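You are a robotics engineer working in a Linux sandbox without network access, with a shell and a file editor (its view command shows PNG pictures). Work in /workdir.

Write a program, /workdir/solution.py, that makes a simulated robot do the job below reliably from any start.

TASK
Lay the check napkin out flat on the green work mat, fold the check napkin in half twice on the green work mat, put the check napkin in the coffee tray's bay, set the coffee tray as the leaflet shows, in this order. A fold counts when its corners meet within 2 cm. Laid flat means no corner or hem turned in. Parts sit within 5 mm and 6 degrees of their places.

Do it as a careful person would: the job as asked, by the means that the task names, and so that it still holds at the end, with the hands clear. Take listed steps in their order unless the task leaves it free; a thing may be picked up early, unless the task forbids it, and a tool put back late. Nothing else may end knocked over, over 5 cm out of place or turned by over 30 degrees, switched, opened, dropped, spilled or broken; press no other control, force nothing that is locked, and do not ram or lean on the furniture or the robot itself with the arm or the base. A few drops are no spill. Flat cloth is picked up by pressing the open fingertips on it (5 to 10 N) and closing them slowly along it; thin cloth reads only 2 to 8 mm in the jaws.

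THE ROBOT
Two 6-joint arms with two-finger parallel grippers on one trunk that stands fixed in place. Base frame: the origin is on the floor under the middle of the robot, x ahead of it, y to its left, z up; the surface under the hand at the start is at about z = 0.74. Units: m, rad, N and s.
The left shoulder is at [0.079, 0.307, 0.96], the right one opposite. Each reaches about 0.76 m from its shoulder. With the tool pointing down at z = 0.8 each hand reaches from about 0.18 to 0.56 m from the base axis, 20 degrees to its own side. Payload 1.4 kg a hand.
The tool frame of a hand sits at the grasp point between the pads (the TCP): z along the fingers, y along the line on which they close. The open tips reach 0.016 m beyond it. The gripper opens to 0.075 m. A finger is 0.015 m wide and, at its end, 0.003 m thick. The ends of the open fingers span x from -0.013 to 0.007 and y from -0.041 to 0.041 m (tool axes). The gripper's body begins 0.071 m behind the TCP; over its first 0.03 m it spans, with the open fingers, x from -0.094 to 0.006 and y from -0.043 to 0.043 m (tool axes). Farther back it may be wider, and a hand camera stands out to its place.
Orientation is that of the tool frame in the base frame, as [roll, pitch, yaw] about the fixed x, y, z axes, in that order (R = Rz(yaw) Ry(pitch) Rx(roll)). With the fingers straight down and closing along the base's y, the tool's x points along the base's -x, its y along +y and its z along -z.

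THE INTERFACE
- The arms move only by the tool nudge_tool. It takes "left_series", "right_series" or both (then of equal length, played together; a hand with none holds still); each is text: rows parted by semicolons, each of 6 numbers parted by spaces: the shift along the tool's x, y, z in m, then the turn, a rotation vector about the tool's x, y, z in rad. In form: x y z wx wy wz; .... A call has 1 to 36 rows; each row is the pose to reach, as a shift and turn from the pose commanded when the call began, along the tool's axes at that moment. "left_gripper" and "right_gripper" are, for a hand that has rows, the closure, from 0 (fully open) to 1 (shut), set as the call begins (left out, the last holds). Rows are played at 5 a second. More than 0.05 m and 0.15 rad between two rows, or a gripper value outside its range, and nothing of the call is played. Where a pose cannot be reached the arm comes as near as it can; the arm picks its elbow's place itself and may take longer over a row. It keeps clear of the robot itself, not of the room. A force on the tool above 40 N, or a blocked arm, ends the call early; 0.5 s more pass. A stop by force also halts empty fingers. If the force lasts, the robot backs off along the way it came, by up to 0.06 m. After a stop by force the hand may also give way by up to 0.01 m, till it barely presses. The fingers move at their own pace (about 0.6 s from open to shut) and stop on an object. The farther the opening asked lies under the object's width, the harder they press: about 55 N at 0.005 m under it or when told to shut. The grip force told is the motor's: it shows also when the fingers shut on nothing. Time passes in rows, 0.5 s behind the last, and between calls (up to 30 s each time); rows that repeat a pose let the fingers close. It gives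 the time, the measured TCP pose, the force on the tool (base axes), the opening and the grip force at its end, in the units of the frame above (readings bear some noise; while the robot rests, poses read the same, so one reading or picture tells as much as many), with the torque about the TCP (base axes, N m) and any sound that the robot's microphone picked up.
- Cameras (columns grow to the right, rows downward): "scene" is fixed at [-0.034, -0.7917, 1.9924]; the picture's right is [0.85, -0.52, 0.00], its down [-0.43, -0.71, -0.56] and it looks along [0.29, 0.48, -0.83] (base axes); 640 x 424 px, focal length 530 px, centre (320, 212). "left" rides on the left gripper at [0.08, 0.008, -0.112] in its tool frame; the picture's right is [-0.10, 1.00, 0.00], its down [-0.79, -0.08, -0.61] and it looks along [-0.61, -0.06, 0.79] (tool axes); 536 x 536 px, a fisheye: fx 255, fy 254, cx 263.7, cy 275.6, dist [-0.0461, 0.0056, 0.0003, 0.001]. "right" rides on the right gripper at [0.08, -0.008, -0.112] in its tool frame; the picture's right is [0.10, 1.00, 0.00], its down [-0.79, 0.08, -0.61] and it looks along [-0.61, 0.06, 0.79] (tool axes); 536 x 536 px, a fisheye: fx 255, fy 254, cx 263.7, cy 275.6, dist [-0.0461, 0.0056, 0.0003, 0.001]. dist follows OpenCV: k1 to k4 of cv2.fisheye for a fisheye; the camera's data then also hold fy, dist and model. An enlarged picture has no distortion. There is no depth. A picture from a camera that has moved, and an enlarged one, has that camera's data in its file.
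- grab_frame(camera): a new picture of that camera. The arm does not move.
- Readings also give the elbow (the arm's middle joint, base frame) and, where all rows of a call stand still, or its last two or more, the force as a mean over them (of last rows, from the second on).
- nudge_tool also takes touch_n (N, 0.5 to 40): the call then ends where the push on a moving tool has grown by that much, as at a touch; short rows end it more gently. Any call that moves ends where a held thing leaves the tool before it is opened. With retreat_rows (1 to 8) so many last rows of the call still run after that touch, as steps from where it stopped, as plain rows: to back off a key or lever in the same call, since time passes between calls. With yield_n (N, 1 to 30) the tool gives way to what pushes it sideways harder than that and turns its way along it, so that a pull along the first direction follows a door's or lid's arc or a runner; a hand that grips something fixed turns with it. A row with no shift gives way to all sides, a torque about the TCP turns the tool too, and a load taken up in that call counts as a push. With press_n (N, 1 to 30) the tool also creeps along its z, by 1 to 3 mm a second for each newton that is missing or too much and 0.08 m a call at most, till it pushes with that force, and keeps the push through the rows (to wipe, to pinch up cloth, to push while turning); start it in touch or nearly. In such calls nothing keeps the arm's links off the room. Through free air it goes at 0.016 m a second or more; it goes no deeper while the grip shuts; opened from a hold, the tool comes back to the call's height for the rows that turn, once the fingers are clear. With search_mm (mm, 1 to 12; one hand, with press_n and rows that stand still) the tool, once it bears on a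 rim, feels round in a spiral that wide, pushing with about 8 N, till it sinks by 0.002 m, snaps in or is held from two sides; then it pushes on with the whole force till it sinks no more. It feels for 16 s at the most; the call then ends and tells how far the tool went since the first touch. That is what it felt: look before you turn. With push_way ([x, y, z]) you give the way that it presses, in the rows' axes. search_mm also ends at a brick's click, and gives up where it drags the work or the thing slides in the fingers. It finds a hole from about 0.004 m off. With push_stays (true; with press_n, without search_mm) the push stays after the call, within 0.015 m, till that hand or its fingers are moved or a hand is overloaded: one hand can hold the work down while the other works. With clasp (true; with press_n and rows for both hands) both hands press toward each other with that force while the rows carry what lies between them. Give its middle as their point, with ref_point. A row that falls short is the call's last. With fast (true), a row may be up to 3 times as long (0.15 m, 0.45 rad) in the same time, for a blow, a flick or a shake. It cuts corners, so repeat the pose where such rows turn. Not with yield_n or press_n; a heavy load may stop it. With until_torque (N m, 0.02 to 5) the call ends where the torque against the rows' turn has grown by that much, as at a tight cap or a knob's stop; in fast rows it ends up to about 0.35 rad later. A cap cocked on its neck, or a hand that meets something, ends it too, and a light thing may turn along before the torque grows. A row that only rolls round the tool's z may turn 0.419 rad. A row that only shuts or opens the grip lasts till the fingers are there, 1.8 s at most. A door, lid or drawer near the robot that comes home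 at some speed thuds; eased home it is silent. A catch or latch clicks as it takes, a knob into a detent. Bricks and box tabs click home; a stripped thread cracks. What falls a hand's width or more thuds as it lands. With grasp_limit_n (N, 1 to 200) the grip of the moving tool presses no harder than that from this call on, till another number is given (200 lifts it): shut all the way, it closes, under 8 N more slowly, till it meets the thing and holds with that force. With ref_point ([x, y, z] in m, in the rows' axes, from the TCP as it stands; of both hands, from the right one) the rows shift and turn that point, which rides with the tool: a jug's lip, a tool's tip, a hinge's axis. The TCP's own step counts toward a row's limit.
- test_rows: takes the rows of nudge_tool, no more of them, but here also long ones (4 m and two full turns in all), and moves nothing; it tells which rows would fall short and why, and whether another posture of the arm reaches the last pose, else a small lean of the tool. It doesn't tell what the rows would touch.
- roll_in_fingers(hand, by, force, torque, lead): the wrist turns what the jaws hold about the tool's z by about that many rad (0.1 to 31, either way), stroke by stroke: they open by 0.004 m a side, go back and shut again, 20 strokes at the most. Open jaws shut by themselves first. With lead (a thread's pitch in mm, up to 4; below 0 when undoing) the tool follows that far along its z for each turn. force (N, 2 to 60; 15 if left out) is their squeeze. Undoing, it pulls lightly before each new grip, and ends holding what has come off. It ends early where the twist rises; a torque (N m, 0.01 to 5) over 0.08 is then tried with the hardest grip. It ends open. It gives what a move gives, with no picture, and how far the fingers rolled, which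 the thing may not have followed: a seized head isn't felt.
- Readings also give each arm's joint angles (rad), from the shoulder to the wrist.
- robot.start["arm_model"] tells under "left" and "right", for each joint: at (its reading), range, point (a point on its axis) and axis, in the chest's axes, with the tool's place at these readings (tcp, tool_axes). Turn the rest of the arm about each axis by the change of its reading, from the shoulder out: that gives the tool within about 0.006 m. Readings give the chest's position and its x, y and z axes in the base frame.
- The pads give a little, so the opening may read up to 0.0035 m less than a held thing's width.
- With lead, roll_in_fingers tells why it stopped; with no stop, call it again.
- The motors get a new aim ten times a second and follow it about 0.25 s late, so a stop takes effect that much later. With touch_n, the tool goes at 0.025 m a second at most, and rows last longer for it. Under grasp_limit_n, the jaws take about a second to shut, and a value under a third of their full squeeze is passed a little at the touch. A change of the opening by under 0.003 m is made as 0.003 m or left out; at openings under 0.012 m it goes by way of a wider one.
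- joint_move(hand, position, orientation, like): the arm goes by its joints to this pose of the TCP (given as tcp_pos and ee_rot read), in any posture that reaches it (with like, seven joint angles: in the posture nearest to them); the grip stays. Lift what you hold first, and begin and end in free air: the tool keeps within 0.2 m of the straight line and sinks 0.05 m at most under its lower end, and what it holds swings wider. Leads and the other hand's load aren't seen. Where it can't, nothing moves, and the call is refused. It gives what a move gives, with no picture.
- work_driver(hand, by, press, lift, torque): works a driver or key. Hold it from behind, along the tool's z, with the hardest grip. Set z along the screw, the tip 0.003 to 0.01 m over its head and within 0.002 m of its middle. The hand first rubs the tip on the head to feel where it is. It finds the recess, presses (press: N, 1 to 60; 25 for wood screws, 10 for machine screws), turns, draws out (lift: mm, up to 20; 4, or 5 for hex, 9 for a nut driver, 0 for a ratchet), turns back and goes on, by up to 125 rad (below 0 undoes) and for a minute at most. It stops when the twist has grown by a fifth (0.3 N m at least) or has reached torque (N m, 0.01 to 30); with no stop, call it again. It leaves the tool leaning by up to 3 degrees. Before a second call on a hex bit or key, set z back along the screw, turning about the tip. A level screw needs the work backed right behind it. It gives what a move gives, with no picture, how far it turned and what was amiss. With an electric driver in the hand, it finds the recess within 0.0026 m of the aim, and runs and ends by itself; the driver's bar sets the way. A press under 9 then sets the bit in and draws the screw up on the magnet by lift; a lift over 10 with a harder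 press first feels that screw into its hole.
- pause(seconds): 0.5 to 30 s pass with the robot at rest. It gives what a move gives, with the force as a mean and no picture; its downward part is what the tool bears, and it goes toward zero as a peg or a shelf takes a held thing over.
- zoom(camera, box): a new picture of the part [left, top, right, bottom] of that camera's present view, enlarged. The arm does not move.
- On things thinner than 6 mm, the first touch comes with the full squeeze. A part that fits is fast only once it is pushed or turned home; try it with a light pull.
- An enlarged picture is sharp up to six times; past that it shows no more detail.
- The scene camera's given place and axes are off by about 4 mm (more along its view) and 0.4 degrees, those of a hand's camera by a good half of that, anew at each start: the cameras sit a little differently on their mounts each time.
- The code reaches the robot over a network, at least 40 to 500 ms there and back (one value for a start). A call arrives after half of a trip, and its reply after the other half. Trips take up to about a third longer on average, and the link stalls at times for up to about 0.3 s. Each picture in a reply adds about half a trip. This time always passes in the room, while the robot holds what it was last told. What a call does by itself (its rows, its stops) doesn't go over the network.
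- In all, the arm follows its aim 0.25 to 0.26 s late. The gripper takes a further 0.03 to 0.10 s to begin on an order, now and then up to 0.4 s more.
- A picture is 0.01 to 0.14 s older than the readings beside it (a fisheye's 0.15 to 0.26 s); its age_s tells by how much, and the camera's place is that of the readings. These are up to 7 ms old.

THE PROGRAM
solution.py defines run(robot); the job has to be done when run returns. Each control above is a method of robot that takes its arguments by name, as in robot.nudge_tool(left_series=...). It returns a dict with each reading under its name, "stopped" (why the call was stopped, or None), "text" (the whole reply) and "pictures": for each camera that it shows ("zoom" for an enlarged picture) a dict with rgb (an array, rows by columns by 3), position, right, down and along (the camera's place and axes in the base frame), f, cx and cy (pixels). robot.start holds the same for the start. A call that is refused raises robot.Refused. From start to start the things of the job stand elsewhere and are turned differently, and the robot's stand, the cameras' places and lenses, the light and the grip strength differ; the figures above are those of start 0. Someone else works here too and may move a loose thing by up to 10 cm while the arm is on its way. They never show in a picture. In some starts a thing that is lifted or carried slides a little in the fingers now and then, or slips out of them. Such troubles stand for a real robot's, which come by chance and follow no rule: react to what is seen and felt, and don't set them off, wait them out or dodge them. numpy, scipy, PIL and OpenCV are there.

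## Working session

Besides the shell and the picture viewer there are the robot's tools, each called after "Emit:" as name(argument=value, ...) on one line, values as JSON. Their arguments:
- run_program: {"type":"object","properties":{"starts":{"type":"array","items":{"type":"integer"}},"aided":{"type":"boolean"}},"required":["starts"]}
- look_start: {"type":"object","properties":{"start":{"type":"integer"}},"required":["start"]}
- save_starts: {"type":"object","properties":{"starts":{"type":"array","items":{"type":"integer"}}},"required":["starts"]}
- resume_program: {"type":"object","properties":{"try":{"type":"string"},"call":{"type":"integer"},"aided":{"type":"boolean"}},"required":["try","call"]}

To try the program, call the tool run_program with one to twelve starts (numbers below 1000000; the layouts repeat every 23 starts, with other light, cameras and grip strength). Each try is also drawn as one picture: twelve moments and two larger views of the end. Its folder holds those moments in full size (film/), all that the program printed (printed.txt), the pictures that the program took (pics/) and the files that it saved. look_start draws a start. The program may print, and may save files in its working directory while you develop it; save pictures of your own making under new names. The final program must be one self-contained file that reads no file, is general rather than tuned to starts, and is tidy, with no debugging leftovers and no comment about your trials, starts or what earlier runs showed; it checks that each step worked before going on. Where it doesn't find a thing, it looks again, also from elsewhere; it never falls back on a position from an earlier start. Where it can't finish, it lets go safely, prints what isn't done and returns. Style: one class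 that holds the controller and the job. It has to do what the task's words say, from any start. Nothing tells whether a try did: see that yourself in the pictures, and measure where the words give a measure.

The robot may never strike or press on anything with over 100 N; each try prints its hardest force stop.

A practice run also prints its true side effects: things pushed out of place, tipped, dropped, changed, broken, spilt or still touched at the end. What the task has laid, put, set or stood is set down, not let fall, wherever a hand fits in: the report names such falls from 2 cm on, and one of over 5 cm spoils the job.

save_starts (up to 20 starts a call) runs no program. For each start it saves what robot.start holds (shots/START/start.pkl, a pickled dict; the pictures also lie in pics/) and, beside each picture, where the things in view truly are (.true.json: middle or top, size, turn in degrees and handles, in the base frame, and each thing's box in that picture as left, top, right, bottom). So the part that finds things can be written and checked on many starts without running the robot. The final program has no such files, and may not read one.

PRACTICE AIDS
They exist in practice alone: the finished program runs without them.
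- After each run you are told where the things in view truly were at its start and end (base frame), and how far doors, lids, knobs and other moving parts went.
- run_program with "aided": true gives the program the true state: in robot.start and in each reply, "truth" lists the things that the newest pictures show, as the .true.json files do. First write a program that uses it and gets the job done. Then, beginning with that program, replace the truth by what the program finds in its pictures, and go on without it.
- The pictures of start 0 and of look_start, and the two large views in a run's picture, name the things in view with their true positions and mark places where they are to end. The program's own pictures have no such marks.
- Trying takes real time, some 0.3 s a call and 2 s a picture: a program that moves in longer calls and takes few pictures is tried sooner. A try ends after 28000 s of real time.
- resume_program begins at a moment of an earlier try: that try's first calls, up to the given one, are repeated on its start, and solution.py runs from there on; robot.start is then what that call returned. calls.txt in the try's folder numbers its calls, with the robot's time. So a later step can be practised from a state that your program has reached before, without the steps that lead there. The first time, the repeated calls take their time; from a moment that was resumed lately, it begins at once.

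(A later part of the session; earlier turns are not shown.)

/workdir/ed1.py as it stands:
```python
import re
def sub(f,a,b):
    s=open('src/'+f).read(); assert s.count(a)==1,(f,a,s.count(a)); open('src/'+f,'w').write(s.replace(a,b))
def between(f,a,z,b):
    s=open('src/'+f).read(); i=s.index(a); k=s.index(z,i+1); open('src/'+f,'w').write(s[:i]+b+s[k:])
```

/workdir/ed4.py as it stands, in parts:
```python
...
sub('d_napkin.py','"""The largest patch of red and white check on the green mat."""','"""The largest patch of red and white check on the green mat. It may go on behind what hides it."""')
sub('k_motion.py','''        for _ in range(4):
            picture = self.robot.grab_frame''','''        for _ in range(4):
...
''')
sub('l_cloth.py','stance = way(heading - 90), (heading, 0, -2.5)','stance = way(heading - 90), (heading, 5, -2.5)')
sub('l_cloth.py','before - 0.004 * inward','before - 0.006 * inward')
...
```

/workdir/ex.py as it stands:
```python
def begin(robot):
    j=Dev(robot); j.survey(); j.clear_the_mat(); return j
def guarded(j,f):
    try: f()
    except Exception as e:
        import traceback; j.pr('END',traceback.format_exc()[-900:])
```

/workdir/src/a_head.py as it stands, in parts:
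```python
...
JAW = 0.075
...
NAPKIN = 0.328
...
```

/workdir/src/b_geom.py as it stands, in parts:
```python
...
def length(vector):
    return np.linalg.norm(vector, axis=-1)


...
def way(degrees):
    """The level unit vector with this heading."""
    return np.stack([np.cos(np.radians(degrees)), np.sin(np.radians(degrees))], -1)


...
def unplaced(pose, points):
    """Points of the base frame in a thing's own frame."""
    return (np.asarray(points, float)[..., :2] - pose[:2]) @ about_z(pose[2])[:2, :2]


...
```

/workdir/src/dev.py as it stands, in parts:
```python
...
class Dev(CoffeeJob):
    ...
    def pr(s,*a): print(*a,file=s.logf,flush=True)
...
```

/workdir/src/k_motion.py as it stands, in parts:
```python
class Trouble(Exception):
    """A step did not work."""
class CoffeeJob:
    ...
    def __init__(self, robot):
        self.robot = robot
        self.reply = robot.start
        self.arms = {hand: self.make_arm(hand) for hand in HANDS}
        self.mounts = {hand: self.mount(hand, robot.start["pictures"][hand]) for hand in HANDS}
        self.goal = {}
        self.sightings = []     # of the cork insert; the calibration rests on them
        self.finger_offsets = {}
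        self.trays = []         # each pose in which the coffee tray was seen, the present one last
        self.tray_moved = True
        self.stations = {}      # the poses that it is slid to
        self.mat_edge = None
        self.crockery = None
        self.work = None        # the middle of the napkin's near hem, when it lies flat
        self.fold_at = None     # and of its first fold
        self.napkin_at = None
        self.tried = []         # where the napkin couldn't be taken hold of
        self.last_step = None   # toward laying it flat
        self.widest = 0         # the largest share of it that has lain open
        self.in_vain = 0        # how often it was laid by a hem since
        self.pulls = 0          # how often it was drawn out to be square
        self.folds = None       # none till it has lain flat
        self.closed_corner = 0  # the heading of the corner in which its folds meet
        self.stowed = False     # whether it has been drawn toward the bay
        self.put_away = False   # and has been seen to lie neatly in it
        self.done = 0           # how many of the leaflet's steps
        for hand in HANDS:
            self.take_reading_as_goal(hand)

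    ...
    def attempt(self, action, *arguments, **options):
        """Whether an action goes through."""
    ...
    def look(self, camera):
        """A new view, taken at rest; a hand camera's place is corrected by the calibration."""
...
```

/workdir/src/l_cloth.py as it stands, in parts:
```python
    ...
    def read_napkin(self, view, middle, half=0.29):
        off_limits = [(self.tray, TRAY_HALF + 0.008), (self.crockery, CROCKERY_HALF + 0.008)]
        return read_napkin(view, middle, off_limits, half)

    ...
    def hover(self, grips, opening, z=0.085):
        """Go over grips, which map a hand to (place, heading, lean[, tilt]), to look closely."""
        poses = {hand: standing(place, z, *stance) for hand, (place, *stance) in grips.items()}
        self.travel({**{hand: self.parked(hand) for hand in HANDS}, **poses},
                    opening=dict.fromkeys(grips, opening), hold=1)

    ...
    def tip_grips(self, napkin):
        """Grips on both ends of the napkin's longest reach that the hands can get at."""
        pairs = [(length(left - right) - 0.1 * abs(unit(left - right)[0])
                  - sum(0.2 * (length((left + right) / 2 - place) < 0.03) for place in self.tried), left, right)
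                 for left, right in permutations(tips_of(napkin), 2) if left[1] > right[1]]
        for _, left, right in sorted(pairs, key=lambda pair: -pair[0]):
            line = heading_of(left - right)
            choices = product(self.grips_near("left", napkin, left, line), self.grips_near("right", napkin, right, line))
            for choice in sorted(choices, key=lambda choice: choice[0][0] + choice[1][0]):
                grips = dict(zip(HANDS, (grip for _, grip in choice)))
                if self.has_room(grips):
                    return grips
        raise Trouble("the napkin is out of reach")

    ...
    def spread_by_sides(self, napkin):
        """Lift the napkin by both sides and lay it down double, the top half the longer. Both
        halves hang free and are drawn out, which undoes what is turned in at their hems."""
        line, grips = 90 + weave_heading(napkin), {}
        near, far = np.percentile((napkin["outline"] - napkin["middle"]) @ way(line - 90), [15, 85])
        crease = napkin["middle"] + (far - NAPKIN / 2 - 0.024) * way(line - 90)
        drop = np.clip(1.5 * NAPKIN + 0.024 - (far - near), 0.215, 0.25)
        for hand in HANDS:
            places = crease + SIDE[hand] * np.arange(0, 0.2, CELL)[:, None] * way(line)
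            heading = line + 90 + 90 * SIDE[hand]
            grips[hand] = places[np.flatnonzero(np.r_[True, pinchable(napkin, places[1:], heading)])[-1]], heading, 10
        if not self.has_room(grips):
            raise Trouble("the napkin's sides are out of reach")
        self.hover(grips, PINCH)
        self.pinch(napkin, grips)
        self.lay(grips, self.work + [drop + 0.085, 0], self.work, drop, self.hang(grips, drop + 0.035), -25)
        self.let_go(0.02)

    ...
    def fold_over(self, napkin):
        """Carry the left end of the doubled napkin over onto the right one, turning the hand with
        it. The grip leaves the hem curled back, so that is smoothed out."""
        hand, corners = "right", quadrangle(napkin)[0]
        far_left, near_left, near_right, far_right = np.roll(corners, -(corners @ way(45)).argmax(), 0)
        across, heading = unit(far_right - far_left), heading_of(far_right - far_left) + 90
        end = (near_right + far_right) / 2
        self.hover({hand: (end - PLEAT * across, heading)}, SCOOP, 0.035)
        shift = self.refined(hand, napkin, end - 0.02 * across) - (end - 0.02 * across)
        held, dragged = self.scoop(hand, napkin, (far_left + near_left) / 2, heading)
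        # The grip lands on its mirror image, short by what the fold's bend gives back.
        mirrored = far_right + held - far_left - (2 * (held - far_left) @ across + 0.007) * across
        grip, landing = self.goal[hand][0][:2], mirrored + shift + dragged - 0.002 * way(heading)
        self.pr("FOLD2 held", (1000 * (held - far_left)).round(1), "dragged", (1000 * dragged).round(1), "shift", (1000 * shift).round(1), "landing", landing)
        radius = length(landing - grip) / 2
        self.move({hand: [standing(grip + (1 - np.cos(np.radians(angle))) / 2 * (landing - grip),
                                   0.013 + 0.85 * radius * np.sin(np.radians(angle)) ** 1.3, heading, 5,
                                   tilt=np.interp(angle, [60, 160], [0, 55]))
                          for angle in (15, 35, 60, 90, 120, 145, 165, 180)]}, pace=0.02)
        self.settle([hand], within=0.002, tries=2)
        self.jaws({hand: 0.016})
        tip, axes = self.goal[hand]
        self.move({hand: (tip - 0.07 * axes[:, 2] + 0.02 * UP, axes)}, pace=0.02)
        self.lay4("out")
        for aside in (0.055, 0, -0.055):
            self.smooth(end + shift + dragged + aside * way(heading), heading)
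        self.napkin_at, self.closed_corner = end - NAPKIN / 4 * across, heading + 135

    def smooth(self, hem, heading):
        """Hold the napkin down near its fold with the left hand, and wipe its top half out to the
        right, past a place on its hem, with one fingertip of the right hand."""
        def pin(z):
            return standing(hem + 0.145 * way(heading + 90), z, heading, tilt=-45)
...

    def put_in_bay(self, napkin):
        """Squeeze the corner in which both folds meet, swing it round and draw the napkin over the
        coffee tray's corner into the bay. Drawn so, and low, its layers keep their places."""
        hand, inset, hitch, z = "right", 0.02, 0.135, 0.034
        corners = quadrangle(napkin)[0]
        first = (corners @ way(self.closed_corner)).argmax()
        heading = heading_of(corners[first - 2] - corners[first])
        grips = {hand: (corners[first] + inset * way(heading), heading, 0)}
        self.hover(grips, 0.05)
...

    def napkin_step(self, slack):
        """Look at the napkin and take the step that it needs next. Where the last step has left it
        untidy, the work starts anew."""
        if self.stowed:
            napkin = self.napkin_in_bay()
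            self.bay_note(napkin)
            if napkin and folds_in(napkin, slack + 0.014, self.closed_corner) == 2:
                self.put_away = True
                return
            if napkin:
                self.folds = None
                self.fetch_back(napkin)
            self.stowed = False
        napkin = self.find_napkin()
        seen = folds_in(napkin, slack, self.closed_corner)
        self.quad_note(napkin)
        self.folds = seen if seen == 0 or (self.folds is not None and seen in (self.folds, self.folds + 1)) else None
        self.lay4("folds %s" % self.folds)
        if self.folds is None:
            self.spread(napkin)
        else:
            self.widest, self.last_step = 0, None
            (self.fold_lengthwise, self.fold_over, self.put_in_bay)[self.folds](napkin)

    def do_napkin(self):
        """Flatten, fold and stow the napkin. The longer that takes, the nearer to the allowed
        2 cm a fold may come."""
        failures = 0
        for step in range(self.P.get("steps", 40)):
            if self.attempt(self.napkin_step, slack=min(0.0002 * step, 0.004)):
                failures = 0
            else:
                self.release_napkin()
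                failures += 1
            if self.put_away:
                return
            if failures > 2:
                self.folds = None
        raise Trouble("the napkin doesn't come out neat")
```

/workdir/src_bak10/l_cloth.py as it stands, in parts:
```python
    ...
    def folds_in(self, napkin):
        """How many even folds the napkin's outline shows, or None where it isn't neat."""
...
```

View /workdir/v/a.png

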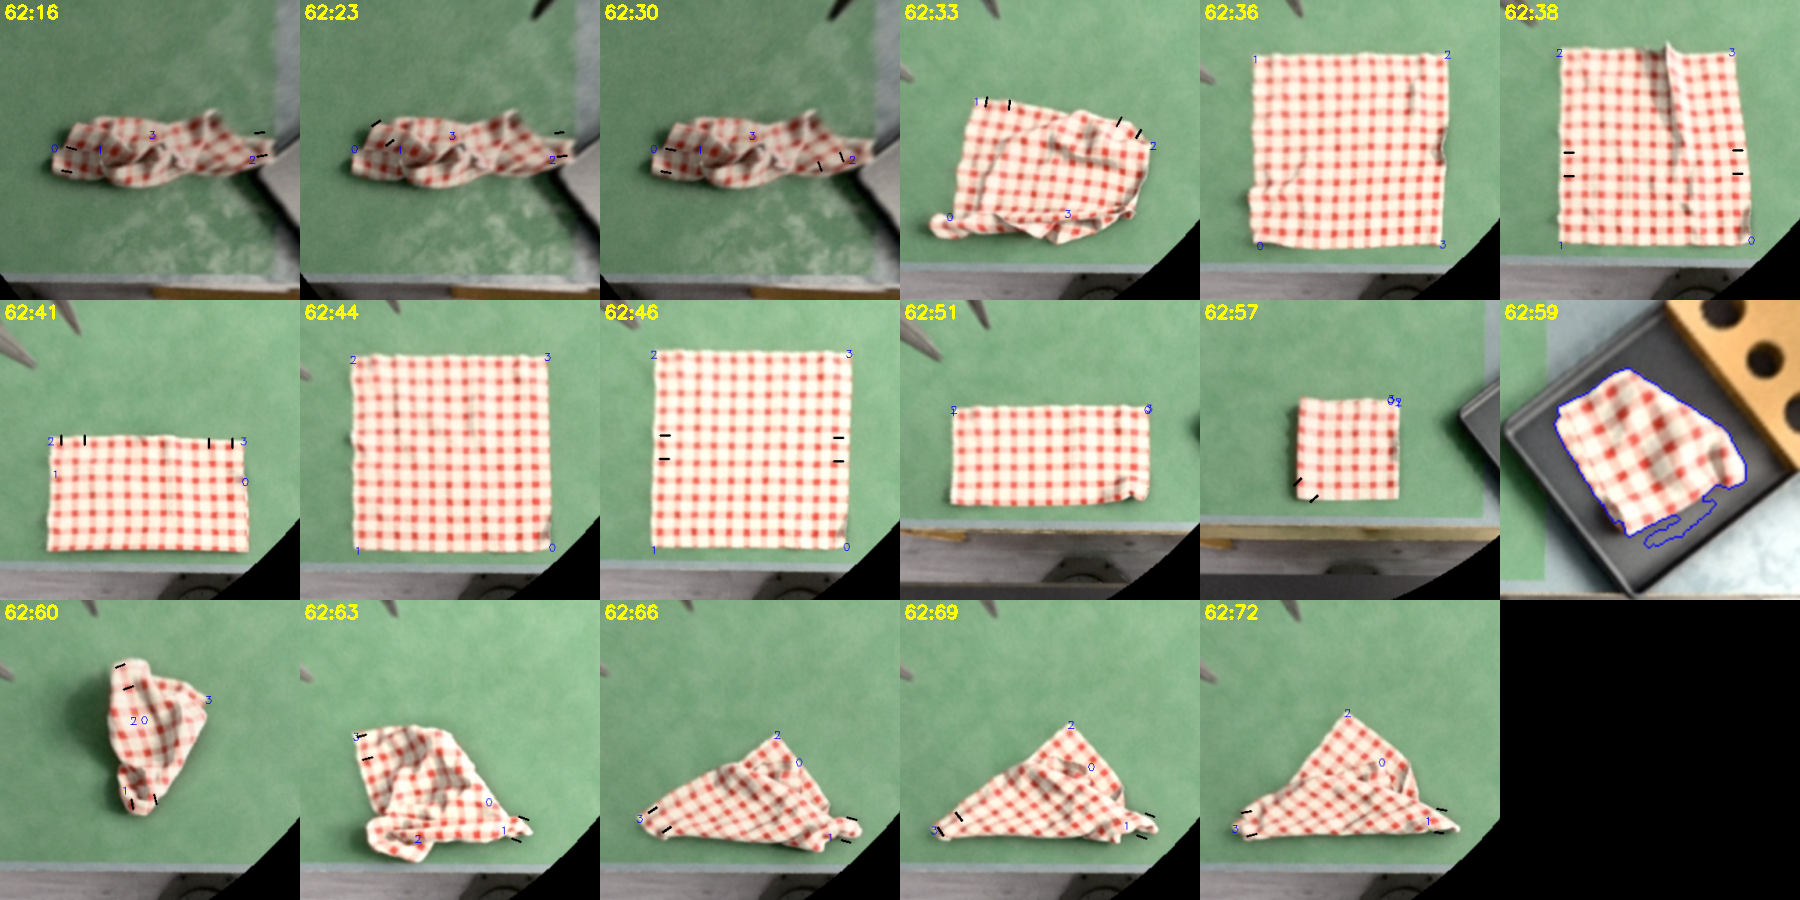

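```bash
cd /workdir && cat > e.py <<'EOF'
from ed1 import *
sub('k_motion.py','''        self.pulls = 0          # how often it was drawn out to be square
''','')
sub('k_motion.py','# where the napkin couldn\'t be taken hold of','# where taking hold of the napkin was of no use')
sub('l_cloth.py','(length((left + right) / 2 - place) < 0.03)','(length((left + right) / 2 - place) < 0.04)')
sub('l_cloth.py','(far - NAPKIN / 2 - 0.024)','(far - NAPKIN / 2 - 0.038)')
sub('l_cloth.py','1.5 * NAPKIN + 0.024 -','1.5 * NAPKIN + 0.038 -')
EOF
python3 e.py; cat lib.py | head -30; python3 t78.py 10 11 | grep -B1 "^      D" | grep -v "^--" | paste - - | awk '{print}' | sed 's/skew.*      D/D/' | sort -k3 -n | cut -c1-170 | tail -70
```

```text
import glob,pickle,json
src=''.join(open(f).read() for f in sorted(glob.glob('/workdir/src/?_*.py')))
exec(src)
np.set_printoptions(precision=4,suppress=True,linewidth=170)
from mont import mont
A=np.array
def loadview(f):
    d=pickle.load(open(f,'rb')); d['rgb']=cv2.imdecode(d.pop('png'),1); return d
def things(st): return json.load(open(f'/workdir/shots/{st%23}/pics/000_scene.true.json'))['things']
def thing(t,n):
    t=t['things'] if isinstance(t,dict) else t
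    r=[x for x in t if x['name']==n]; return r[0] if r else None
class Fake:
    def __init__(s,st): s.start=pickle.load(open(f'/workdir/shots/{st}/start.pkl','rb'))
    def grab_frame(s,camera): return s.start
_lv=loadview
def loadview(f):
    d=_lv(f)
    if d['camera']!='scene': d.setdefault('opening',d['widths'][d['camera']])
    return d
def bgr(rgb): return np.ascontiguousarray(rgb[::-1,::-1,::-1]).astype(np.uint8)
def limits(v):
    out=[]
    for n,h in(('coffee tray',TRAY_HALF),('crockery tray',CROCKERY_HALF)):
        t=thing(v['truth'],n) if v.get('truth') else None
        if t: out.append((A([*t['centre'][:2],t['yaw']+90]),h+0.008))
    return out
def draw(n,k=1.5):
    rgb=n['rgb'].copy(); rgb[~n['free']]*=0.5; im=cv2.resize(bgr(rgb),None,fx=k,fy=k); top=n['places'][-1,-1]
    px=lambda p:tuple(int(x) for x in np.rint(((top-A(p)[:2])[::-1]/CELL+.5)*k-.5))
112_61 D 8 x [-1, 1, 0, 1] y [2, -2, 0, -1] z [1, 1, 7, 8] land [1, -1] | sh FL,NL,NR,C [5, 4, 4, 5] L,N,R,F [167, 170, 171, 166]
112_63 D 9 x [-1, 1, -1, 1] y [1, -1, -5, 5] z [1, 1, 6, 5] land [0, 0] | sh FL,NL,NR,C [1, 6, 1, 7] L,N,R,F [164, 169, 172, 166]
100_43 D 12 x [-2, 2, -10, -5] y [1, -1, -4, 4] z [1, 1, 4, 5] land [-7, 0] | sh FL,NL,NR,C [0, 5, 1, 1] L,N,R,F [167, 168, 164, 165]
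111_58 D 12 x [-3, 3, 7, 7] y [4, -4, 0, 7] z [1, 1, 2, 3] land [7, 4] | sh FL,NL,NR,C [3, 3, 2, 11] L,N,R,F [167, 169, 171, 173]
112_66 D 12 x [-1, 1, 5, 7] y [6, -6, -4, 2] z [1, 1, 7, 6] land [6, -1] | sh FL,NL,NR,C [3, 5, 4, 4] L,N,R,F [164, 172, 174, 172]
112_67 D 12 x [-2, 2, 7, 4] y [3, -3, -7, 1] z [1, 1, 1, 10] land [5, -3] | sh FL,NL,NR,C [4, 4, 5, 7] L,N,R,F [165, 171, 170, 167]
110_54 D 13 x [-1, 1, -3, 2] y [3, -3, 10, 8] z [1, 1, 5, 5] land [-1, 9] | sh FL,NL,NR,C [2, 4, 0, 2] L,N,R,F [164, 166, 164, 166]
101_48 D 14 x [-2, 2, 6, 7] y [1, -1, -5, 6] z [1, 2, 3, 10] land [7, 1] | sh FL,NL,NR,C [2, 1, 5, 4] L,N,R,F [164, 167, 175, 170]
112_64 D 14 x [-3, 3, -4, 3] y [3, -3, 3, 2] z [1, 1, 9, 14] land [-1, 2] | sh FL,NL,NR,C [7, 3, 4, 3] L,N,R,F [167, 170, 168, 170]
110_53 D 15 x [-3, 3, -8, 5] y [2, -2, -5, 4] z [1, 1, 4, 1] land [-2, -1] | sh FL,NL,NR,C [2, 1, 2, 6] L,N,R,F [166, 166, 173, 166]
112_62 D 15 x [-1, 1, -4, -6] y [1, -1, -13, -13] z [1, 3, 1, 3] land [-5, -13] | sh FL,NL,NR,C [2, 5, 2, 5] L,N,R,F [168, 173, 168, 169]
112_65 D 15 x [-4, 4, -9, 1] y [3, -3, -5, 0] z [1, 1, 10, 8] land [-4, -3] | sh FL,NL,NR,C [6, 0, 1, 3] L,N,R,F [163, 165, 159, 168]
100_39 D 18 x [5, -5, 1, 1] y [6, -6, 11, 11] z [1, 3, 4, 5] land [1, 11] | sh FL,NL,NR,C [1, 5, 6, 4] L,N,R,F [167, 178, 164, 167]
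100_42 D 18 x [3, -3, -3, -3] y [5, -5, -12, -6] z [1, 1, 3, 7] land [-3, -9] | sh FL,NL,NR,C [10, 6, 2, 12] L,N,R,F [168, 168, 165, 175]
110_51 D 19 x [-1, 1, -9, -13] y [5, -5, -12, -8] z [1, 3, 1, 9] land [-11, -10] | sh FL,NL,NR,C [8, 2, 2, 4] L,N,R,F [164, 165, 164, 172]
111_56 D 19 x [-3, 3, 1, 6] y [2, -2, -5, 10] z [1, 1, 2, 12] land [4, 3] | sh FL,NL,NR,C [2, 2, 1, 6] L,N,R,F [168, 164, 170, 173]
100_41 D 23 x [-2, 2, -13, 1] y [-4, 4, -10, 9] z [1, 6, 5, 6] land [-6, -1] | sh FL,NL,NR,C [4, 3, 1, 10] L,N,R,F [163, 166, 167, 174]
112_68 D 23 x [-2, 2, 6, 5] y [5, -5, -15, -17] z [1, 1, 5, 5] land [6, -16] | sh FL,NL,NR,C [6, 6, 10, 5] L,N,R,F [166, 171, 174, 172]
112_69 D 23 x [-2, 2, -10, 2] y [-2, 2, -9, 10] z [1, 2, 5, 3] land [-4, 0] | sh FL,NL,NR,C [1, 1, 2, 9] L,N,R,F [168, 168, 168, 176]
101_44 D 26 x [-2, 2, -12, -7] y [-6, 6, -16, 0] z [1, 2, 4, 7] land [-9, -8] | sh FL,NL,NR,C [5, 4, 2, 13] L,N,R,F [163, 162, 168, 176]
112_60 D 27 x [-2, 2, -3, -1] y [4, -5, -23, -23] z [0, 1, 1, 5] land [-2, -23] | sh FL,NL,NR,C [4, 2, 3, 3] L,N,R,F [166, 176, 164, 176]
```

```bash
cd /workdir && for d in runs/11[012]*; do grep -B2 "^L bay at" $d/log.txt | grep -v "^SAVED\|^--" | cut -c1-120 | sed "s|^|${d:5} |"; grep "^L bay open" $d/log.txt | sed 's/.* D /   D /'; done
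```

```text
110_start51 QUAD area 0.247 short [6, 3, 20, 8] stray 9 sides [153, 154, 170, 177] skew 9 last None 1
110_start51 L bay at [0. 2.] 2
   D [9, 10, 13, 15, 16, 16] top 30 hz 262 t 238.9
110_start54 QUAD area 0.251 short [1, 4, 4, 4] stray 5 sides [157, 163, 164, 170] skew 8 last None 1
110_start54 L bay at [ 4. 13.] 2
   D [5, 5, 8, 9, 11, 13] top 21 hz 257 t 391.6
111_start56 QUAD area 0.256 short [1, 7, 6, 4] stray 5 sides [160, 164, 164, 172] skew 7 last None 1
111_start56 L bay at [20.  4.] 2
   D [3, 6, 6, 12, 15, 16] top 25 hz 261 t 276.6
111_start58 QUAD area 0.254 short [5, 1, 5, 9] stray 7 sides [154, 162, 167, 173] skew 3 last None 1
111_start58 L bay at [21.  6.] 2
   D [4, 4, 5, 5, 7, 9] top 25 hz 258 t 292.1
112_start60 QUAD area 0.270 short [3, 1, 5, 3] stray 5 sides [165, 166, 172, 175] skew 6 last None 1
112_start60 L bay at [11.  6.] 2
   D [4, 7, 20, 20, 27, 27] top 22 hz 260 t 290.2
112_start61 QUAD area 0.257 short [1, 5, 7, 5] stray 3 sides [159, 165, 166, 170] skew 2 last None 1
112_start61 L bay at [-7. -1.] 2
   D [3, 4, 7, 8, 8, 8] top 21 hz 259 t 421.8
112_start62 QUAD area 0.232 short [26, 4, 13, 15] stray 18 sides [109, 180, 181, 189] skew 45 last None 1
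112_start62 L bay at [-5. -2.] None
   D [5, 6, 13, 14, 17, 19] top 33 hz 263 t 518.7
112_start64 QUAD area 0.255 short [3, 3, 4, 5] stray 2 sides [159, 161, 166, 169] skew 2 last None 1
112_start64 L bay at [-1.  3.] 2
   D [4, 11, 12, 13, 13, 14] top 22 hz 262 t 331.4
112_start65 QUAD area 0.254 short [1, 3, 11, 4] stray 3 sides [156, 160, 169, 170] skew 4 last None 1
112_start65 L bay at [ 2. -7.] 2
   D [5, 7, 9, 10, 13, 14] top 21 hz 262 t 379.7
112_start66 QUAD area 0.257 short [0, 4, 5, 6] stray 3 sides [160, 162, 167, 170] skew 6 last None 1
112_start66 L bay at [-2. -5.] 2
   D [6, 7, 7, 9, 9, 11] top 18 hz 258 t 318.7
112_start67 QUAD area 0.254 short [1, 5, 12, 5] stray 3 sides [157, 162, 168, 170] skew 3 last None 1
112_start67 L bay at [-6. -7.] 2
   D [4, 4, 7, 9, 11, 11] top 21 hz 261 t 294.1
112_start68 QUAD area 0.264 short [1, 4, 4, 5] stray 4 sides [161, 168, 168, 171] skew 6 last None 1
112_start68 L bay at [7. 1.] 2
   D [2, 9, 11, 12, 18, 20] top 22 hz 263 t 283.5
112_start69 QUAD area 0.268 short [2, 5, 12, 5] stray 4 sides [157, 162, 174, 181] skew 3 last None 1
112_start69 L bay at [10.  6.] 2
   D [4, 9, 13, 17, 18, 19] top 22 hz 261 t 441.0
```

```bash
cd /workdir && for d in runs/1[01]*; do grep -B1 "^L folds 2\|^L folds None" $d/log.txt | grep -v "^--" | paste - - | grep "area 0.2[3-9]" | grep "open 0.2" | sed "s|^|${d:5} |; s/ last.*L folds/ folds/; s/ y .* D / D /; s/top.*//" ; done | awk '{print}' | sort -k4 -n
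```

```text
111_start55 QUAD area 0.230 short [62, 6, 1, 19] stray 28 sides [116, 137, 185, 351] skew 55 folds None open 0.22 D [42, 118, 140, 162, 180, 263] 
100_start40 QUAD area 0.25 [[0.368, -0.173], [0.514, -0.097], [0.552, 0.044], [0.465, 0.148]] short [0.047 0.001 0.004 0.016] stray 0.029 sides [0.136 0.146 0.165 0.336]	L folds None open 0.24 D [40, 122, 147, 151, 158, 255] 
112_start63 QUAD area 0.255 short [47, 4, 2, 17] stray 27 sides [133, 153, 163, 337] skew 32 folds None open 0.24 D [40, 122, 148, 150, 161, 262] 
112_start65 QUAD area 0.258 short [1, 3, 7, 2] stray 4 sides [159, 166, 166, 169] skew 12 folds 2 open 0.26 D [8, 9, 9, 10, 13, 15] 
100_start43 QUAD area 0.26 [[0.289, -0.225], [0.455, -0.221], [0.455, -0.056], [0.289, -0.056]] short [0.002 0.011 0.    0.003] stray 0.004 sides [0.165 0.166 0.166 0.168]	L folds 2 open 0.26 D [4, 6, 9, 9, 10, 12] 
101_start44 QUAD area 0.26 [[0.294, -0.219], [0.461, -0.233], [0.458, -0.057], [0.294, -0.057]] short [0.002 0.013 0.005 0.004] stray 0.005 sides [0.162 0.163 0.168 0.176]	L folds 2 open 0.26 D [10, 11, 12, 14, 17, 26] 
110_start54 QUAD area 0.261 short [2, 2, 3, 4] stray 3 sides [163, 166, 166, 167] skew 2 folds 2 open 0.25 D [5, 5, 7, 8, 11, 13] 
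110_start51 QUAD area 0.262 short [2, 4, 8, 1] stray 4 sides [163, 164, 164, 172] skew 6 folds 2 open 0.26 D [9, 10, 13, 16, 19, 19] 
110_start53 QUAD area 0.266 short [12, 16, 22, 18] stray 25 sides [123, 161, 195, 248] skew -92 folds None open 0.26 D [36, 46, 72, 164, 197, 198] 
112_start63 QUAD area 0.266 short [2, 4, 3, 5] stray 4 sides [165, 168, 168, 171] skew 4 folds 2 open 0.26 D [2, 6, 6, 7, 7, 9] 
112_start61 QUAD area 0.267 short [5, 5, 5, 3] stray 5 sides [166, 167, 170, 171] skew 12 folds 2 open 0.27 D [2, 4, 6, 6, 7, 8] 
110_start53 QUAD area 0.268 short [3, 8, 1, 1] stray 4 sides [165, 166, 167, 175] skew 2 folds None open 0.26 D [5, 6, 7, 8, 11, 15] 
112_start67 QUAD area 0.268 short [63, 3, 5, 19] stray 23 sides [126, 171, 180, 387] skew 50 folds None open 0.26 D [52, 111, 153, 191, 201, 304] 
112_start64 QUAD area 0.269 short [2, 4, 6, 2] stray 3 sides [166, 168, 168, 171] skew 9 folds 2 open 0.26 D [7, 8, 8, 12, 14, 14] 
112_start67 QUAD area 0.269 short [4, 9, 4, 4] stray 3 sides [164, 170, 170, 173] skew 1 folds 2 open 0.27 D [6, 6, 10, 10, 12, 12] 
100_start39 QUAD area 0.27 [[0.288, -0.231], [0.452, -0.225], [0.46, -0.057], [0.293, -0.052]] short [0.006 0.005 0.001 0.004] stray 0.005 sides [0.164 0.167 0.168 0.179]	L folds 2 open 0.27 D [1, 7, 8, 16, 18, 18] 
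100_start41 QUAD area 0.27 [[0.327, -0.26], [0.491, -0.268], [0.491, -0.095], [0.327, -0.092]] short [0.    0.01  0.001 0.007] stray 0.004 sides [0.164 0.164 0.169 0.173]	L folds 2 open 0.26 D [5, 10, 13, 14, 20, 23] 
100_start42 QUAD area 0.27 [[0.276, -0.225], [0.439, -0.238], [0.45, -0.062], [0.283, -0.057]] short [0.001 0.012 0.01  0.005] stray 0.003 sides [0.164 0.167 0.167 0.176]	L folds 2 open 0.26 D [6, 8, 8, 11, 13, 18] 
101_start44 QUAD area 0.27 [[0.383, -0.136], [0.532, -0.017], [0.548, 0.144], [0.466, 0.235]] short [0.064 0.007 0.005 0.019] stray 0.026 sides [0.123 0.161 0.19  0.38 ]	L folds None open 0.26 D [51, 118, 157, 188, 191, 297] 
101_start45 QUAD area 0.27 [[0.423, -0.204], [0.476, -0.186], [0.519, 0.14], [0.43, 0.241]] short [0.012 0.002 0.025 0.026] stray 0.026 sides [0.057 0.135 0.329 0.446]	L folds None open 0.28 D [135, 146, 158, 281, 284, 425] 
101_start48 QUAD area 0.27 [[0.291, -0.279], [0.465, -0.271], [0.458, -0.101], [0.291, -0.113]] short [0.004 0.004 0.002 0.002] stray 0.003 sides [0.166 0.167 0.169 0.174]	L folds 2 open 0.26 D [5, 6, 10, 12, 13, 14] 
111_start56 QUAD area 0.270 short [0, 7, 3, 2] stray 3 sides [164, 168, 170, 173] skew -2 folds 2 open 0.27 D [4, 7, 8, 16, 17, 19] 
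112_start68 QUAD area 0.272 short [10, 2, 4, 7] stray 4 sides [166, 170, 172, 174] skew 9 folds 2 open 0.27 D [2, 11, 11, 13, 22, 23] 
110_start53 QUAD area 0.273 short [44, 4, 1, 18] stray 33 sides [112, 176, 176, 341] skew 54 folds None open 0.25 D [52, 103, 144, 177, 180, 270] 
112_start62 QUAD area 0.273 short [3, 7, 1, 5] stray 4 sides [167, 168, 171, 173] skew -6 folds 2 open 0.26 D [3, 3, 13, 14, 14, 15] 
111_start58 QUAD area 0.274 short [2, 7, 3, 3] stray 4 sides [167, 167, 173, 174] skew -0 folds 2 open 0.26 D [6, 7, 10, 11, 11, 12] 
112_start60 QUAD area 0.274 short [3, 2, 3, 4] stray 3 sides [163, 167, 174, 177] skew 6 folds 2 open 0.27 D [4, 10, 18, 19, 27, 27] 
112_start69 QUAD area 0.275 short [4, 7, 1, 1] stray 4 sides [168, 169, 170, 173] skew 5 folds 2 open 0.27 D [6, 8, 11, 13, 17, 23] 
112_start62 QUAD area 0.276 short [52, 19, 18, 1] stray 18 sides [139, 193, 194, 284] skew -136 folds None open 0.26 D [19, 114, 120, 125, 132, 210] 
112_start66 QUAD area 0.276 short [5, 5, 4, 4] stray 4 sides [165, 169, 173, 175] skew 5 folds 2 open 0.27 D [5, 7, 10, 10, 11, 12] 
111_start57 QUAD area 0.289 short [5, 9, 3, 5] stray 6 sides [157, 169, 186, 192] skew 24 folds None open 0.29 D [6, 16, 26, 32, 39, 44] 
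100_start39 QUAD area 0.29 [[0.363, -0.311], [0.439, -0.315], [0.508, -0.032], [0.411, 0.048]] short [0.004 0.015 0.017 0.022] stray 0.019 sides [0.076 0.126 0.291 0.361]	L folds None open 0.28 D [89, 90, 176, 192, 266, 356] 
112_start62 QUAD area 0.298 short [180, 1, 13, 27] stray 27 sides [130, 180, 330, 571] skew 242 folds None open 0.27 D [78, 94, 169, 177, 261, 339] 
112_start62 QUAD area 0.299 short [168, 6, 13, 22] stray 28 sides [126, 197, 304, 554] skew 221 folds None open 0.27 D [78, 94, 169, 177, 261, 339] 
```

```bash
cd /workdir && for d in runs/112*; do grep "^FOLD2\|^L out\|^L smoothed\|^L folds 2" $d/log.txt | sed "s|^|${d:14} |; s/ top .*//" | cut -c1-150; done
```

```text
60 FOLD2 held [-78.5 -40.3] dragged [0.3 1.9] shift [ 0.4 -6. ] landing [ 0.4103 -0.2511]
60 L out open 0.24 y [5, 0, -56, -48] x [7, 0, 16, 13] z [9, 17, 1, 1] D [9, 12, 52, 54, 60, 62]
60 L smoothed open 0.26 y [1, 0, 17, 25] x [1, 0, 6, 3] z [6, 1, 1, 0] D [5, 9, 17, 18, 25, 25]
60 L smoothed open 0.27 y [1, 0, 19, 27] x [2, 0, 4, 1] z [5, 1, 1, 0] D [5, 9, 19, 19, 26, 27]
60 L smoothed open 0.27 y [0, 0, 18, 27] x [2, 0, 4, 1] z [5, 1, 1, 0] D [4, 10, 18, 19, 27, 27]
60 L folds 2 open 0.27 y [0, 0, 18, 27] x [2, 0, 4, 1] z [5, 1, 1, 0] D [4, 10, 18, 19, 27, 27]
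61 FOLD2 held [-74.7 -35.1] dragged [ 0.2 -2.1] shift [-0. -4.] landing [ 0.3799 -0.2106]
61 L out open 0.25 y [51, 0, -3, 1] x [-2, 0, 4, 2] z [19, 9, 2, 1] D [5, 8, 9, 52, 53, 57]
61 L smoothed open 0.26 y [-2, 0, -2, 2] x [0, 0, 1, 0] z [8, 7, 1, 1] D [2, 4, 6, 6, 7, 8]
61 L smoothed open 0.26 y [-1, 0, -2, 2] x [1, 0, 1, -1] z [8, 7, 1, 1] D [2, 4, 6, 6, 7, 8]
61 L smoothed open 0.27 y [-1, 0, -2, 2] x [1, 0, 1, -1] z [8, 7, 1, 1] D [2, 4, 6, 6, 7, 8]
61 L folds 2 open 0.27 y [-1, 0, -2, 2] x [1, 0, 1, -1] z [8, 7, 1, 1] D [2, 4, 6, 6, 7, 8]
62 FOLD2 held [-80.9 -37.4] dragged [ 2.3 -1.8] shift [-1.  -2.2] landing [ 0.3795 -0.2169]
62 L out open 0.25 y [-53, 0, -59, -54] x [10, 0, 9, 13] z [6, 25, 16, 8] D [4, 10, 12, 57, 58, 60]
62 L smoothed open 0.25 y [17, 0, 0, 14] x [7, 0, 3, 9] z [1, 3, 1, 3] D [4, 4, 15, 17, 17, 18]
62 L smoothed open 0.25 y [14, 0, -1, 12] x [4, 0, 2, 6] z [1, 3, 1, 3] D [3, 3, 13, 14, 15, 15]
62 L smoothed open 0.26 y [14, 0, 0, 12] x [5, 0, 2, 7] z [1, 3, 1, 3] D [3, 3, 13, 14, 14, 15]
62 L folds 2 open 0.26 y [14, 0, 0, 12] x [5, 0, 2, 7] z [1, 3, 1, 3] D [3, 3, 13, 14, 14, 15]
63 FOLD2 held [-72.8 -42.2] dragged [ 0.9 -2.2] shift [ 3.  -3.9] landing [ 0.3846 -0.2069]
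63 L out open 0.34 y [-248, 0, -248, -240] x [-24, 0, -36, -20] z [2, 1, 8, 3] D [9, 13, 19, 241, 249, 251]
63 L smoothed open 0.34 y [-250, 0, -251, -243] x [-24, 0, -36, -21] z [2, 1, 5, 2] D [8, 12, 17, 244, 251, 254]
63 L smoothed open 0.35 y [-240, 0, -241, -234] x [-30, 0, -39, -26] z [2, 1, 4, 2] D [7, 9, 15, 235, 242, 244]
63 L smoothed open 0.35 y [-240, 0, -241, -234] x [-30, 0, -41, -26] z [2, 1, 4, 2] D [7, 11, 17, 235, 242, 244]
63 FOLD2 held [-80. -34.] dragged [1.7 1.6] shift [ 3.5 -4. ] landing [ 0.3774 -0.2056]
63 L out open 0.25 y [7, 0, -2, 93] x [-3, 0, -1, -52] z [21, 1, 1, 18] D [2, 21, 22, 99, 108, 109]
63 L smoothed open 0.26 y [-6, 0, 1, 4] x [-7, 0, -1, -5] z [8, 1, 1, 6] D [1, 7, 8, 10, 12, 12]
63 L smoothed open 0.26 y [-4, 0, 1, 5] x [-1, 0, -2, 0] z [6, 1, 1, 5] D [2, 6, 6, 6, 7, 9]
63 L smoothed open 0.26 y [-4, 0, 1, 5] x [-2, 0, -2, 0] z [6, 1, 1, 5] D [2, 6, 6, 7, 7, 9]
63 L folds 2 open 0.26 y [-4, 0, 1, 5] x [-2, 0, -2, 0] z [6, 1, 1, 5] D [2, 6, 6, 7, 7, 9]
64 FOLD2 held [-80.2 -37.8] dragged [1.5 0.3] shift [ 0.2 -4.6] landing [ 0.407  -0.2452]
64 L out open 0.25 y [50, 0, -10, -5] x [2, 0, 9, 5] z [17, 12, 1, 1] D [6, 13, 17, 50, 57, 62]
64 L smoothed open 0.26 y [-3, 0, -7, -3] x [6, 0, 7, 3] z [14, 9, 1, 1] D [6, 8, 9, 13, 13, 14]
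64 L smoothed open 0.26 y [-2, 0, -6, -1] x [7, 0, 6, 2] z [14, 9, 1, 1] D [6, 8, 9, 12, 14, 14]
64 L smoothed open 0.26 y [-2, 0, -6, -1] x [6, 0, 6, 1] z [14, 9, 1, 1] D [7, 8, 8, 12, 14, 14]
64 L folds 2 open 0.26 y [-2, 0, -6, -1] x [6, 0, 6, 1] z [14, 9, 1, 1] D [7, 8, 8, 12, 14, 14]
65 FOLD2 held [-78.  -42.6] dragged [0.8 0.2] shift [ 2.9 -4.4] landing [ 0.3788 -0.2062]
65 L out open 0.26 y [14, 0, -45, -38] x [12, 0, 19, 13] z [16, 14, 2, 1] D [9, 19, 42, 50, 54, 61]
65 L smoothed open 0.26 y [4, 0, 2, 9] x [8, 0, 12, 6] z [8, 10, 1, 1] D [8, 9, 9, 9, 14, 15]
65 L smoothed open 0.26 y [5, 0, 1, 8] x [9, 0, 12, 6] z [8, 10, 1, 1] D [8, 9, 9, 10, 13, 15]
65 L smoothed open 0.26 y [5, 0, 2, 8] x [9, 0, 12, 5] z [8, 10, 1, 1] D [8, 9, 9, 10, 13, 15]
65 L folds 2 open 0.26 y [5, 0, 2, 8] x [9, 0, 12, 5] z [8, 10, 1, 1] D [8, 9, 9, 10, 13, 15]
66 FOLD2 held [-79.3 -44.9] dragged [1.1 1.5] shift [-0.7  0. ] landing [ 0.3792 -0.2045]
66 L out open 0.26 y [48, 0, -10, 1] x [-1, 0, 2, 1] z [17, 23, 1, 1] D [11, 22, 24, 48, 50, 60]
66 L smoothed open 0.26 y [3, 0, -4, 8] x [0, 0, -4, -5] z [8, 8, 1, 1] D [3, 9, 10, 11, 12, 12]
66 L smoothed open 0.26 y [5, 0, -4, 8] x [1, 0, -4, -6] z [7, 7, 1, 1] D [5, 8, 10, 12, 12, 12]
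66 L smoothed open 0.27 y [5, 0, -2, 9] x [2, 0, -4, -6] z [6, 7, 1, 1] D [5, 7, 10, 10, 11, 12]
66 L folds 2 open 0.27 y [5, 0, -2, 9] x [2, 0, -4, -6] z [6, 7, 1, 1] D [5, 7, 10, 10, 11, 12]
67 FOLD2 held [-79.3 -41.9] dragged [1.9 0.1] shift [ 1. -4.] landing [ 0.3783 -0.207 ]
67 L out open 0.26 y [8, 0, -67, -63] x [-9, 0, 5, 2] z [28, 29, 1, 1] D [5, 12, 69, 73, 77, 81]
67 L smoothed open 0.26 y [5, 0, 4, 10] x [-4, 0, -5, -8] z [9, 1, 1, 0] D [6, 7, 8, 10, 11, 13]
67 L smoothed open 0.26 y [6, 0, 3, 8] x [-3, 0, -6, -8] z [10, 1, 1, 1] D [5, 7, 10, 10, 11, 11]
67 L smoothed open 0.27 y [7, 0, 4, 9] x [-3, 0, -5, -8] z [10, 1, 1, 1] D [6, 6, 10, 10, 12, 12]
67 L folds 2 open 0.27 y [7, 0, 4, 9] x [-3, 0, -5, -8] z [10, 1, 1, 1] D [6, 6, 10, 10, 12, 12]
68 FOLD2 held [-76.2 -41.9] dragged [ 2.8 -0.3] shift [-0.6 -1.7] landing [ 0.379 -0.196]
68 L out open 0.25 y [45, 0, 7, 17] x [-6, 0, 0, -4] z [25, 15, 1, 1] D [11, 16, 22, 37, 45, 46]
68 L smoothed open 0.26 y [-1, 0, 11, 21] x [-1, 0, -3, -7] z [7, 6, 1, 1] D [2, 11, 12, 14, 23, 24]
68 L smoothed open 0.26 y [-2, 0, 10, 20] x [-1, 0, -4, -8] z [6, 5, 1, 1] D [2, 11, 11, 13, 22, 24]
68 L smoothed open 0.27 y [-2, 0, 10, 20] x [-1, 0, -4, -8] z [5, 5, 1, 1] D [2, 11, 11, 13, 22, 23]
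68 L folds 2 open 0.27 y [-2, 0, 10, 20] x [-1, 0, -4, -8] z [5, 5, 1, 1] D [2, 11, 11, 13, 22, 23]
69 FOLD2 held [-77.4 -38.7] dragged [ 3.2 -1.5] shift [-0.3 -2.3] landing [ 0.3825 -0.2094]
69 L out open 0.25 y [-23, 0, -22, -18] x [-1, 0, -9, 3] z [1, 3, 16, 5] D [8, 17, 17, 18, 23, 27]
69 L smoothed open 0.26 y [-13, 0, -19, -9] x [-3, 0, -12, 1] z [1, 3, 7, 2] D [6, 9, 12, 13, 17, 23]
69 L smoothed open 0.27 y [-13, 0, -19, -9] x [-4, 0, -12, 0] z [1, 3, 5, 2] D [6, 9, 11, 14, 16, 23]
69 L smoothed open 0.27 y [-12, 0, -19, -8] x [-4, 0, -12, 0] z [1, 3, 5, 2] D [6, 8, 11, 13, 17, 23]
69 L folds 2 open 0.27 y [-12, 0, -19, -8] x [-4, 0, -12, 0] z [1, 3, 5, 2] D [6, 8, 11, 13, 17, 23]
```

```bash
cd /workdir && cat > e.py <<'EOF'
from ed1 import *
sub('l_cloth.py','''        for aside in (0.055, 0, -0.055):
            self.smooth(end + shift + dragged + aside * way(heading), heading)
        self.napkin_at, self.closed_corner = end - NAPKIN / 4 * across, heading + 135
''','''        self.napkin_at, self.closed_corner = end - NAPKIN / 4 * across, heading + 135
        for aside in (0.055, 0, -0.055):
            self.smooth(end + shift + dragged + aside * way(heading), heading)
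        if self.overhang(end + shift + dragged, heading) > 0.013 + self.slack:
            self.folds = None
''')
sub('l_cloth.py','''    def put_in_bay(self, napkin):''','''    def overhang(self, hem, heading):
        """How far the napkin's right edge now lies beyond a place where its bottom hem was."""
        self.hover({"right": (hem, heading)}, JAW, 0.035)
        napkin = self.read_napkin(self.look("right"), hem, 0.25)
        if not napkin:
            raise Trouble("the napkin has moved")
        ahead, aside = unplaced(np.r_[hem, heading], napkin["outline"][~napkin["cut"]]).T
        beyond = -aside[(np.abs(ahead - 0.015) < 0.045) & (np.abs(aside) < 0.035)]
        self.pr("OVERHANG", len(beyond), len(beyond) and (1000 * np.percentile(beyond, [10, 50, 90])).round(1))
        return np.median(beyond) if len(beyond) > 10 else 0

    def put_in_bay(self, napkin):''')
sub('l_cloth.py','def napkin_step(self, slack):','def napkin_step(self):')
sub('l_cloth.py','folds_in(napkin, slack + 0.014, self.closed_corner)','folds_in(napkin, self.slack + 0.014, self.closed_corner)')
sub('l_cloth.py','folds_in(napkin, slack, self.closed_corner)','folds_in(napkin, self.slack, self.closed_corner)')
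sub('l_cloth.py','''            if self.attempt(self.napkin_step, slack=min(0.0002 * step, 0.004)):''','''            self.slack = min(0.0002 * step, 0.004)
            if self.attempt(self.napkin_step):''')
sub('dev.py','',"") if 0 else None
sub('ex.py','','') if 0 else None
EOF
python3 e.py; sed -n 1,60p src/k_motion.py
```

```text
class Trouble(Exception):
    """A step did not work."""


class CoffeeJob:
    """Controls the two arms and does the job."""

    def __init__(self, robot):
        self.robot = robot
        self.reply = robot.start
        self.arms = {hand: self.make_arm(hand) for hand in HANDS}
        self.mounts = {hand: self.mount(hand, robot.start["pictures"][hand]) for hand in HANDS}
        self.goal = {}
        self.sightings = []     # of the cork insert; the calibration rests on them
        self.finger_offsets = {}
        self.trays = []         # each pose in which the coffee tray was seen, the present one last
        self.tray_moved = True
        self.stations = {}      # the poses that it is slid to
        self.mat_edge = None
        self.crockery = None
        self.work = None        # the middle of the napkin's near hem, when it lies flat
        self.fold_at = None     # and of its first fold
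        self.napkin_at = None
        self.tried = []         # where taking hold of the napkin was of no use
        self.last_step = None   # toward laying it flat
        self.widest = 0         # the largest share of it that has lain open
        self.in_vain = 0        # how often it was laid by a hem since
        self.folds = None       # none till it has lain flat
        self.closed_corner = 0  # the heading of the corner in which its folds meet
        self.stowed = False     # whether it has been drawn toward the bay
        self.put_away = False   # and has been seen to lie neatly in it
        self.done = 0           # how many of the leaflet's steps
        for hand in HANDS:
            self.take_reading_as_goal(hand)

    # ------------------------------------------------------------ moving

    def make_arm(self, hand):
        model, chest = self.reply["arm_model"][hand], np.array(self.reply["chest position"])
        limits = np.array(model["range"])[JOINTS]
        arm = {"at": np.array(model["at"])[JOINTS], "axis": unit(np.array(model["axis"])[JOINTS]),
               "point": np.array(model["point"])[JOINTS] + chest, "tcp": model["tcp"] + chest,
               "axes": Rotation.from_matrix(np.transpose(model["tool_axes"])).as_matrix(),
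               "low": limits[:, 0] + [0.1, 0.1, 0.45, 0.1, 0.1, 0.06],
               "high": limits[:, 1] - [0.1, 0.1, 0.1, 0.07, 0.1, 0.06], "error": np.zeros(12)}
        return {**arm, "home": inverse(arm, [0.35, 0.3 * SIDE[hand], 0.9], pointing(0))[0]}

    def shoulder(self, hand):
        return self.arms[hand]["point"][0, :2]

    def reading(self, hand):
        """Joint angles, TCP and tool axes as the motors tell them."""
        return (np.array(self.reply[f"{hand}_joint angles"])[JOINTS],
                np.array(self.reply[f"{hand}_tcp_pos"]),
                Rotation.from_euler("xyz", self.reply[f"{hand}_ee_rot"]).as_matrix())

    def corrected(self, hand, reading, error):
        joints, tcp, axes = reading
        model_tcp, model_axes = forward(self.arms[hand], joints[None])[:2]
```

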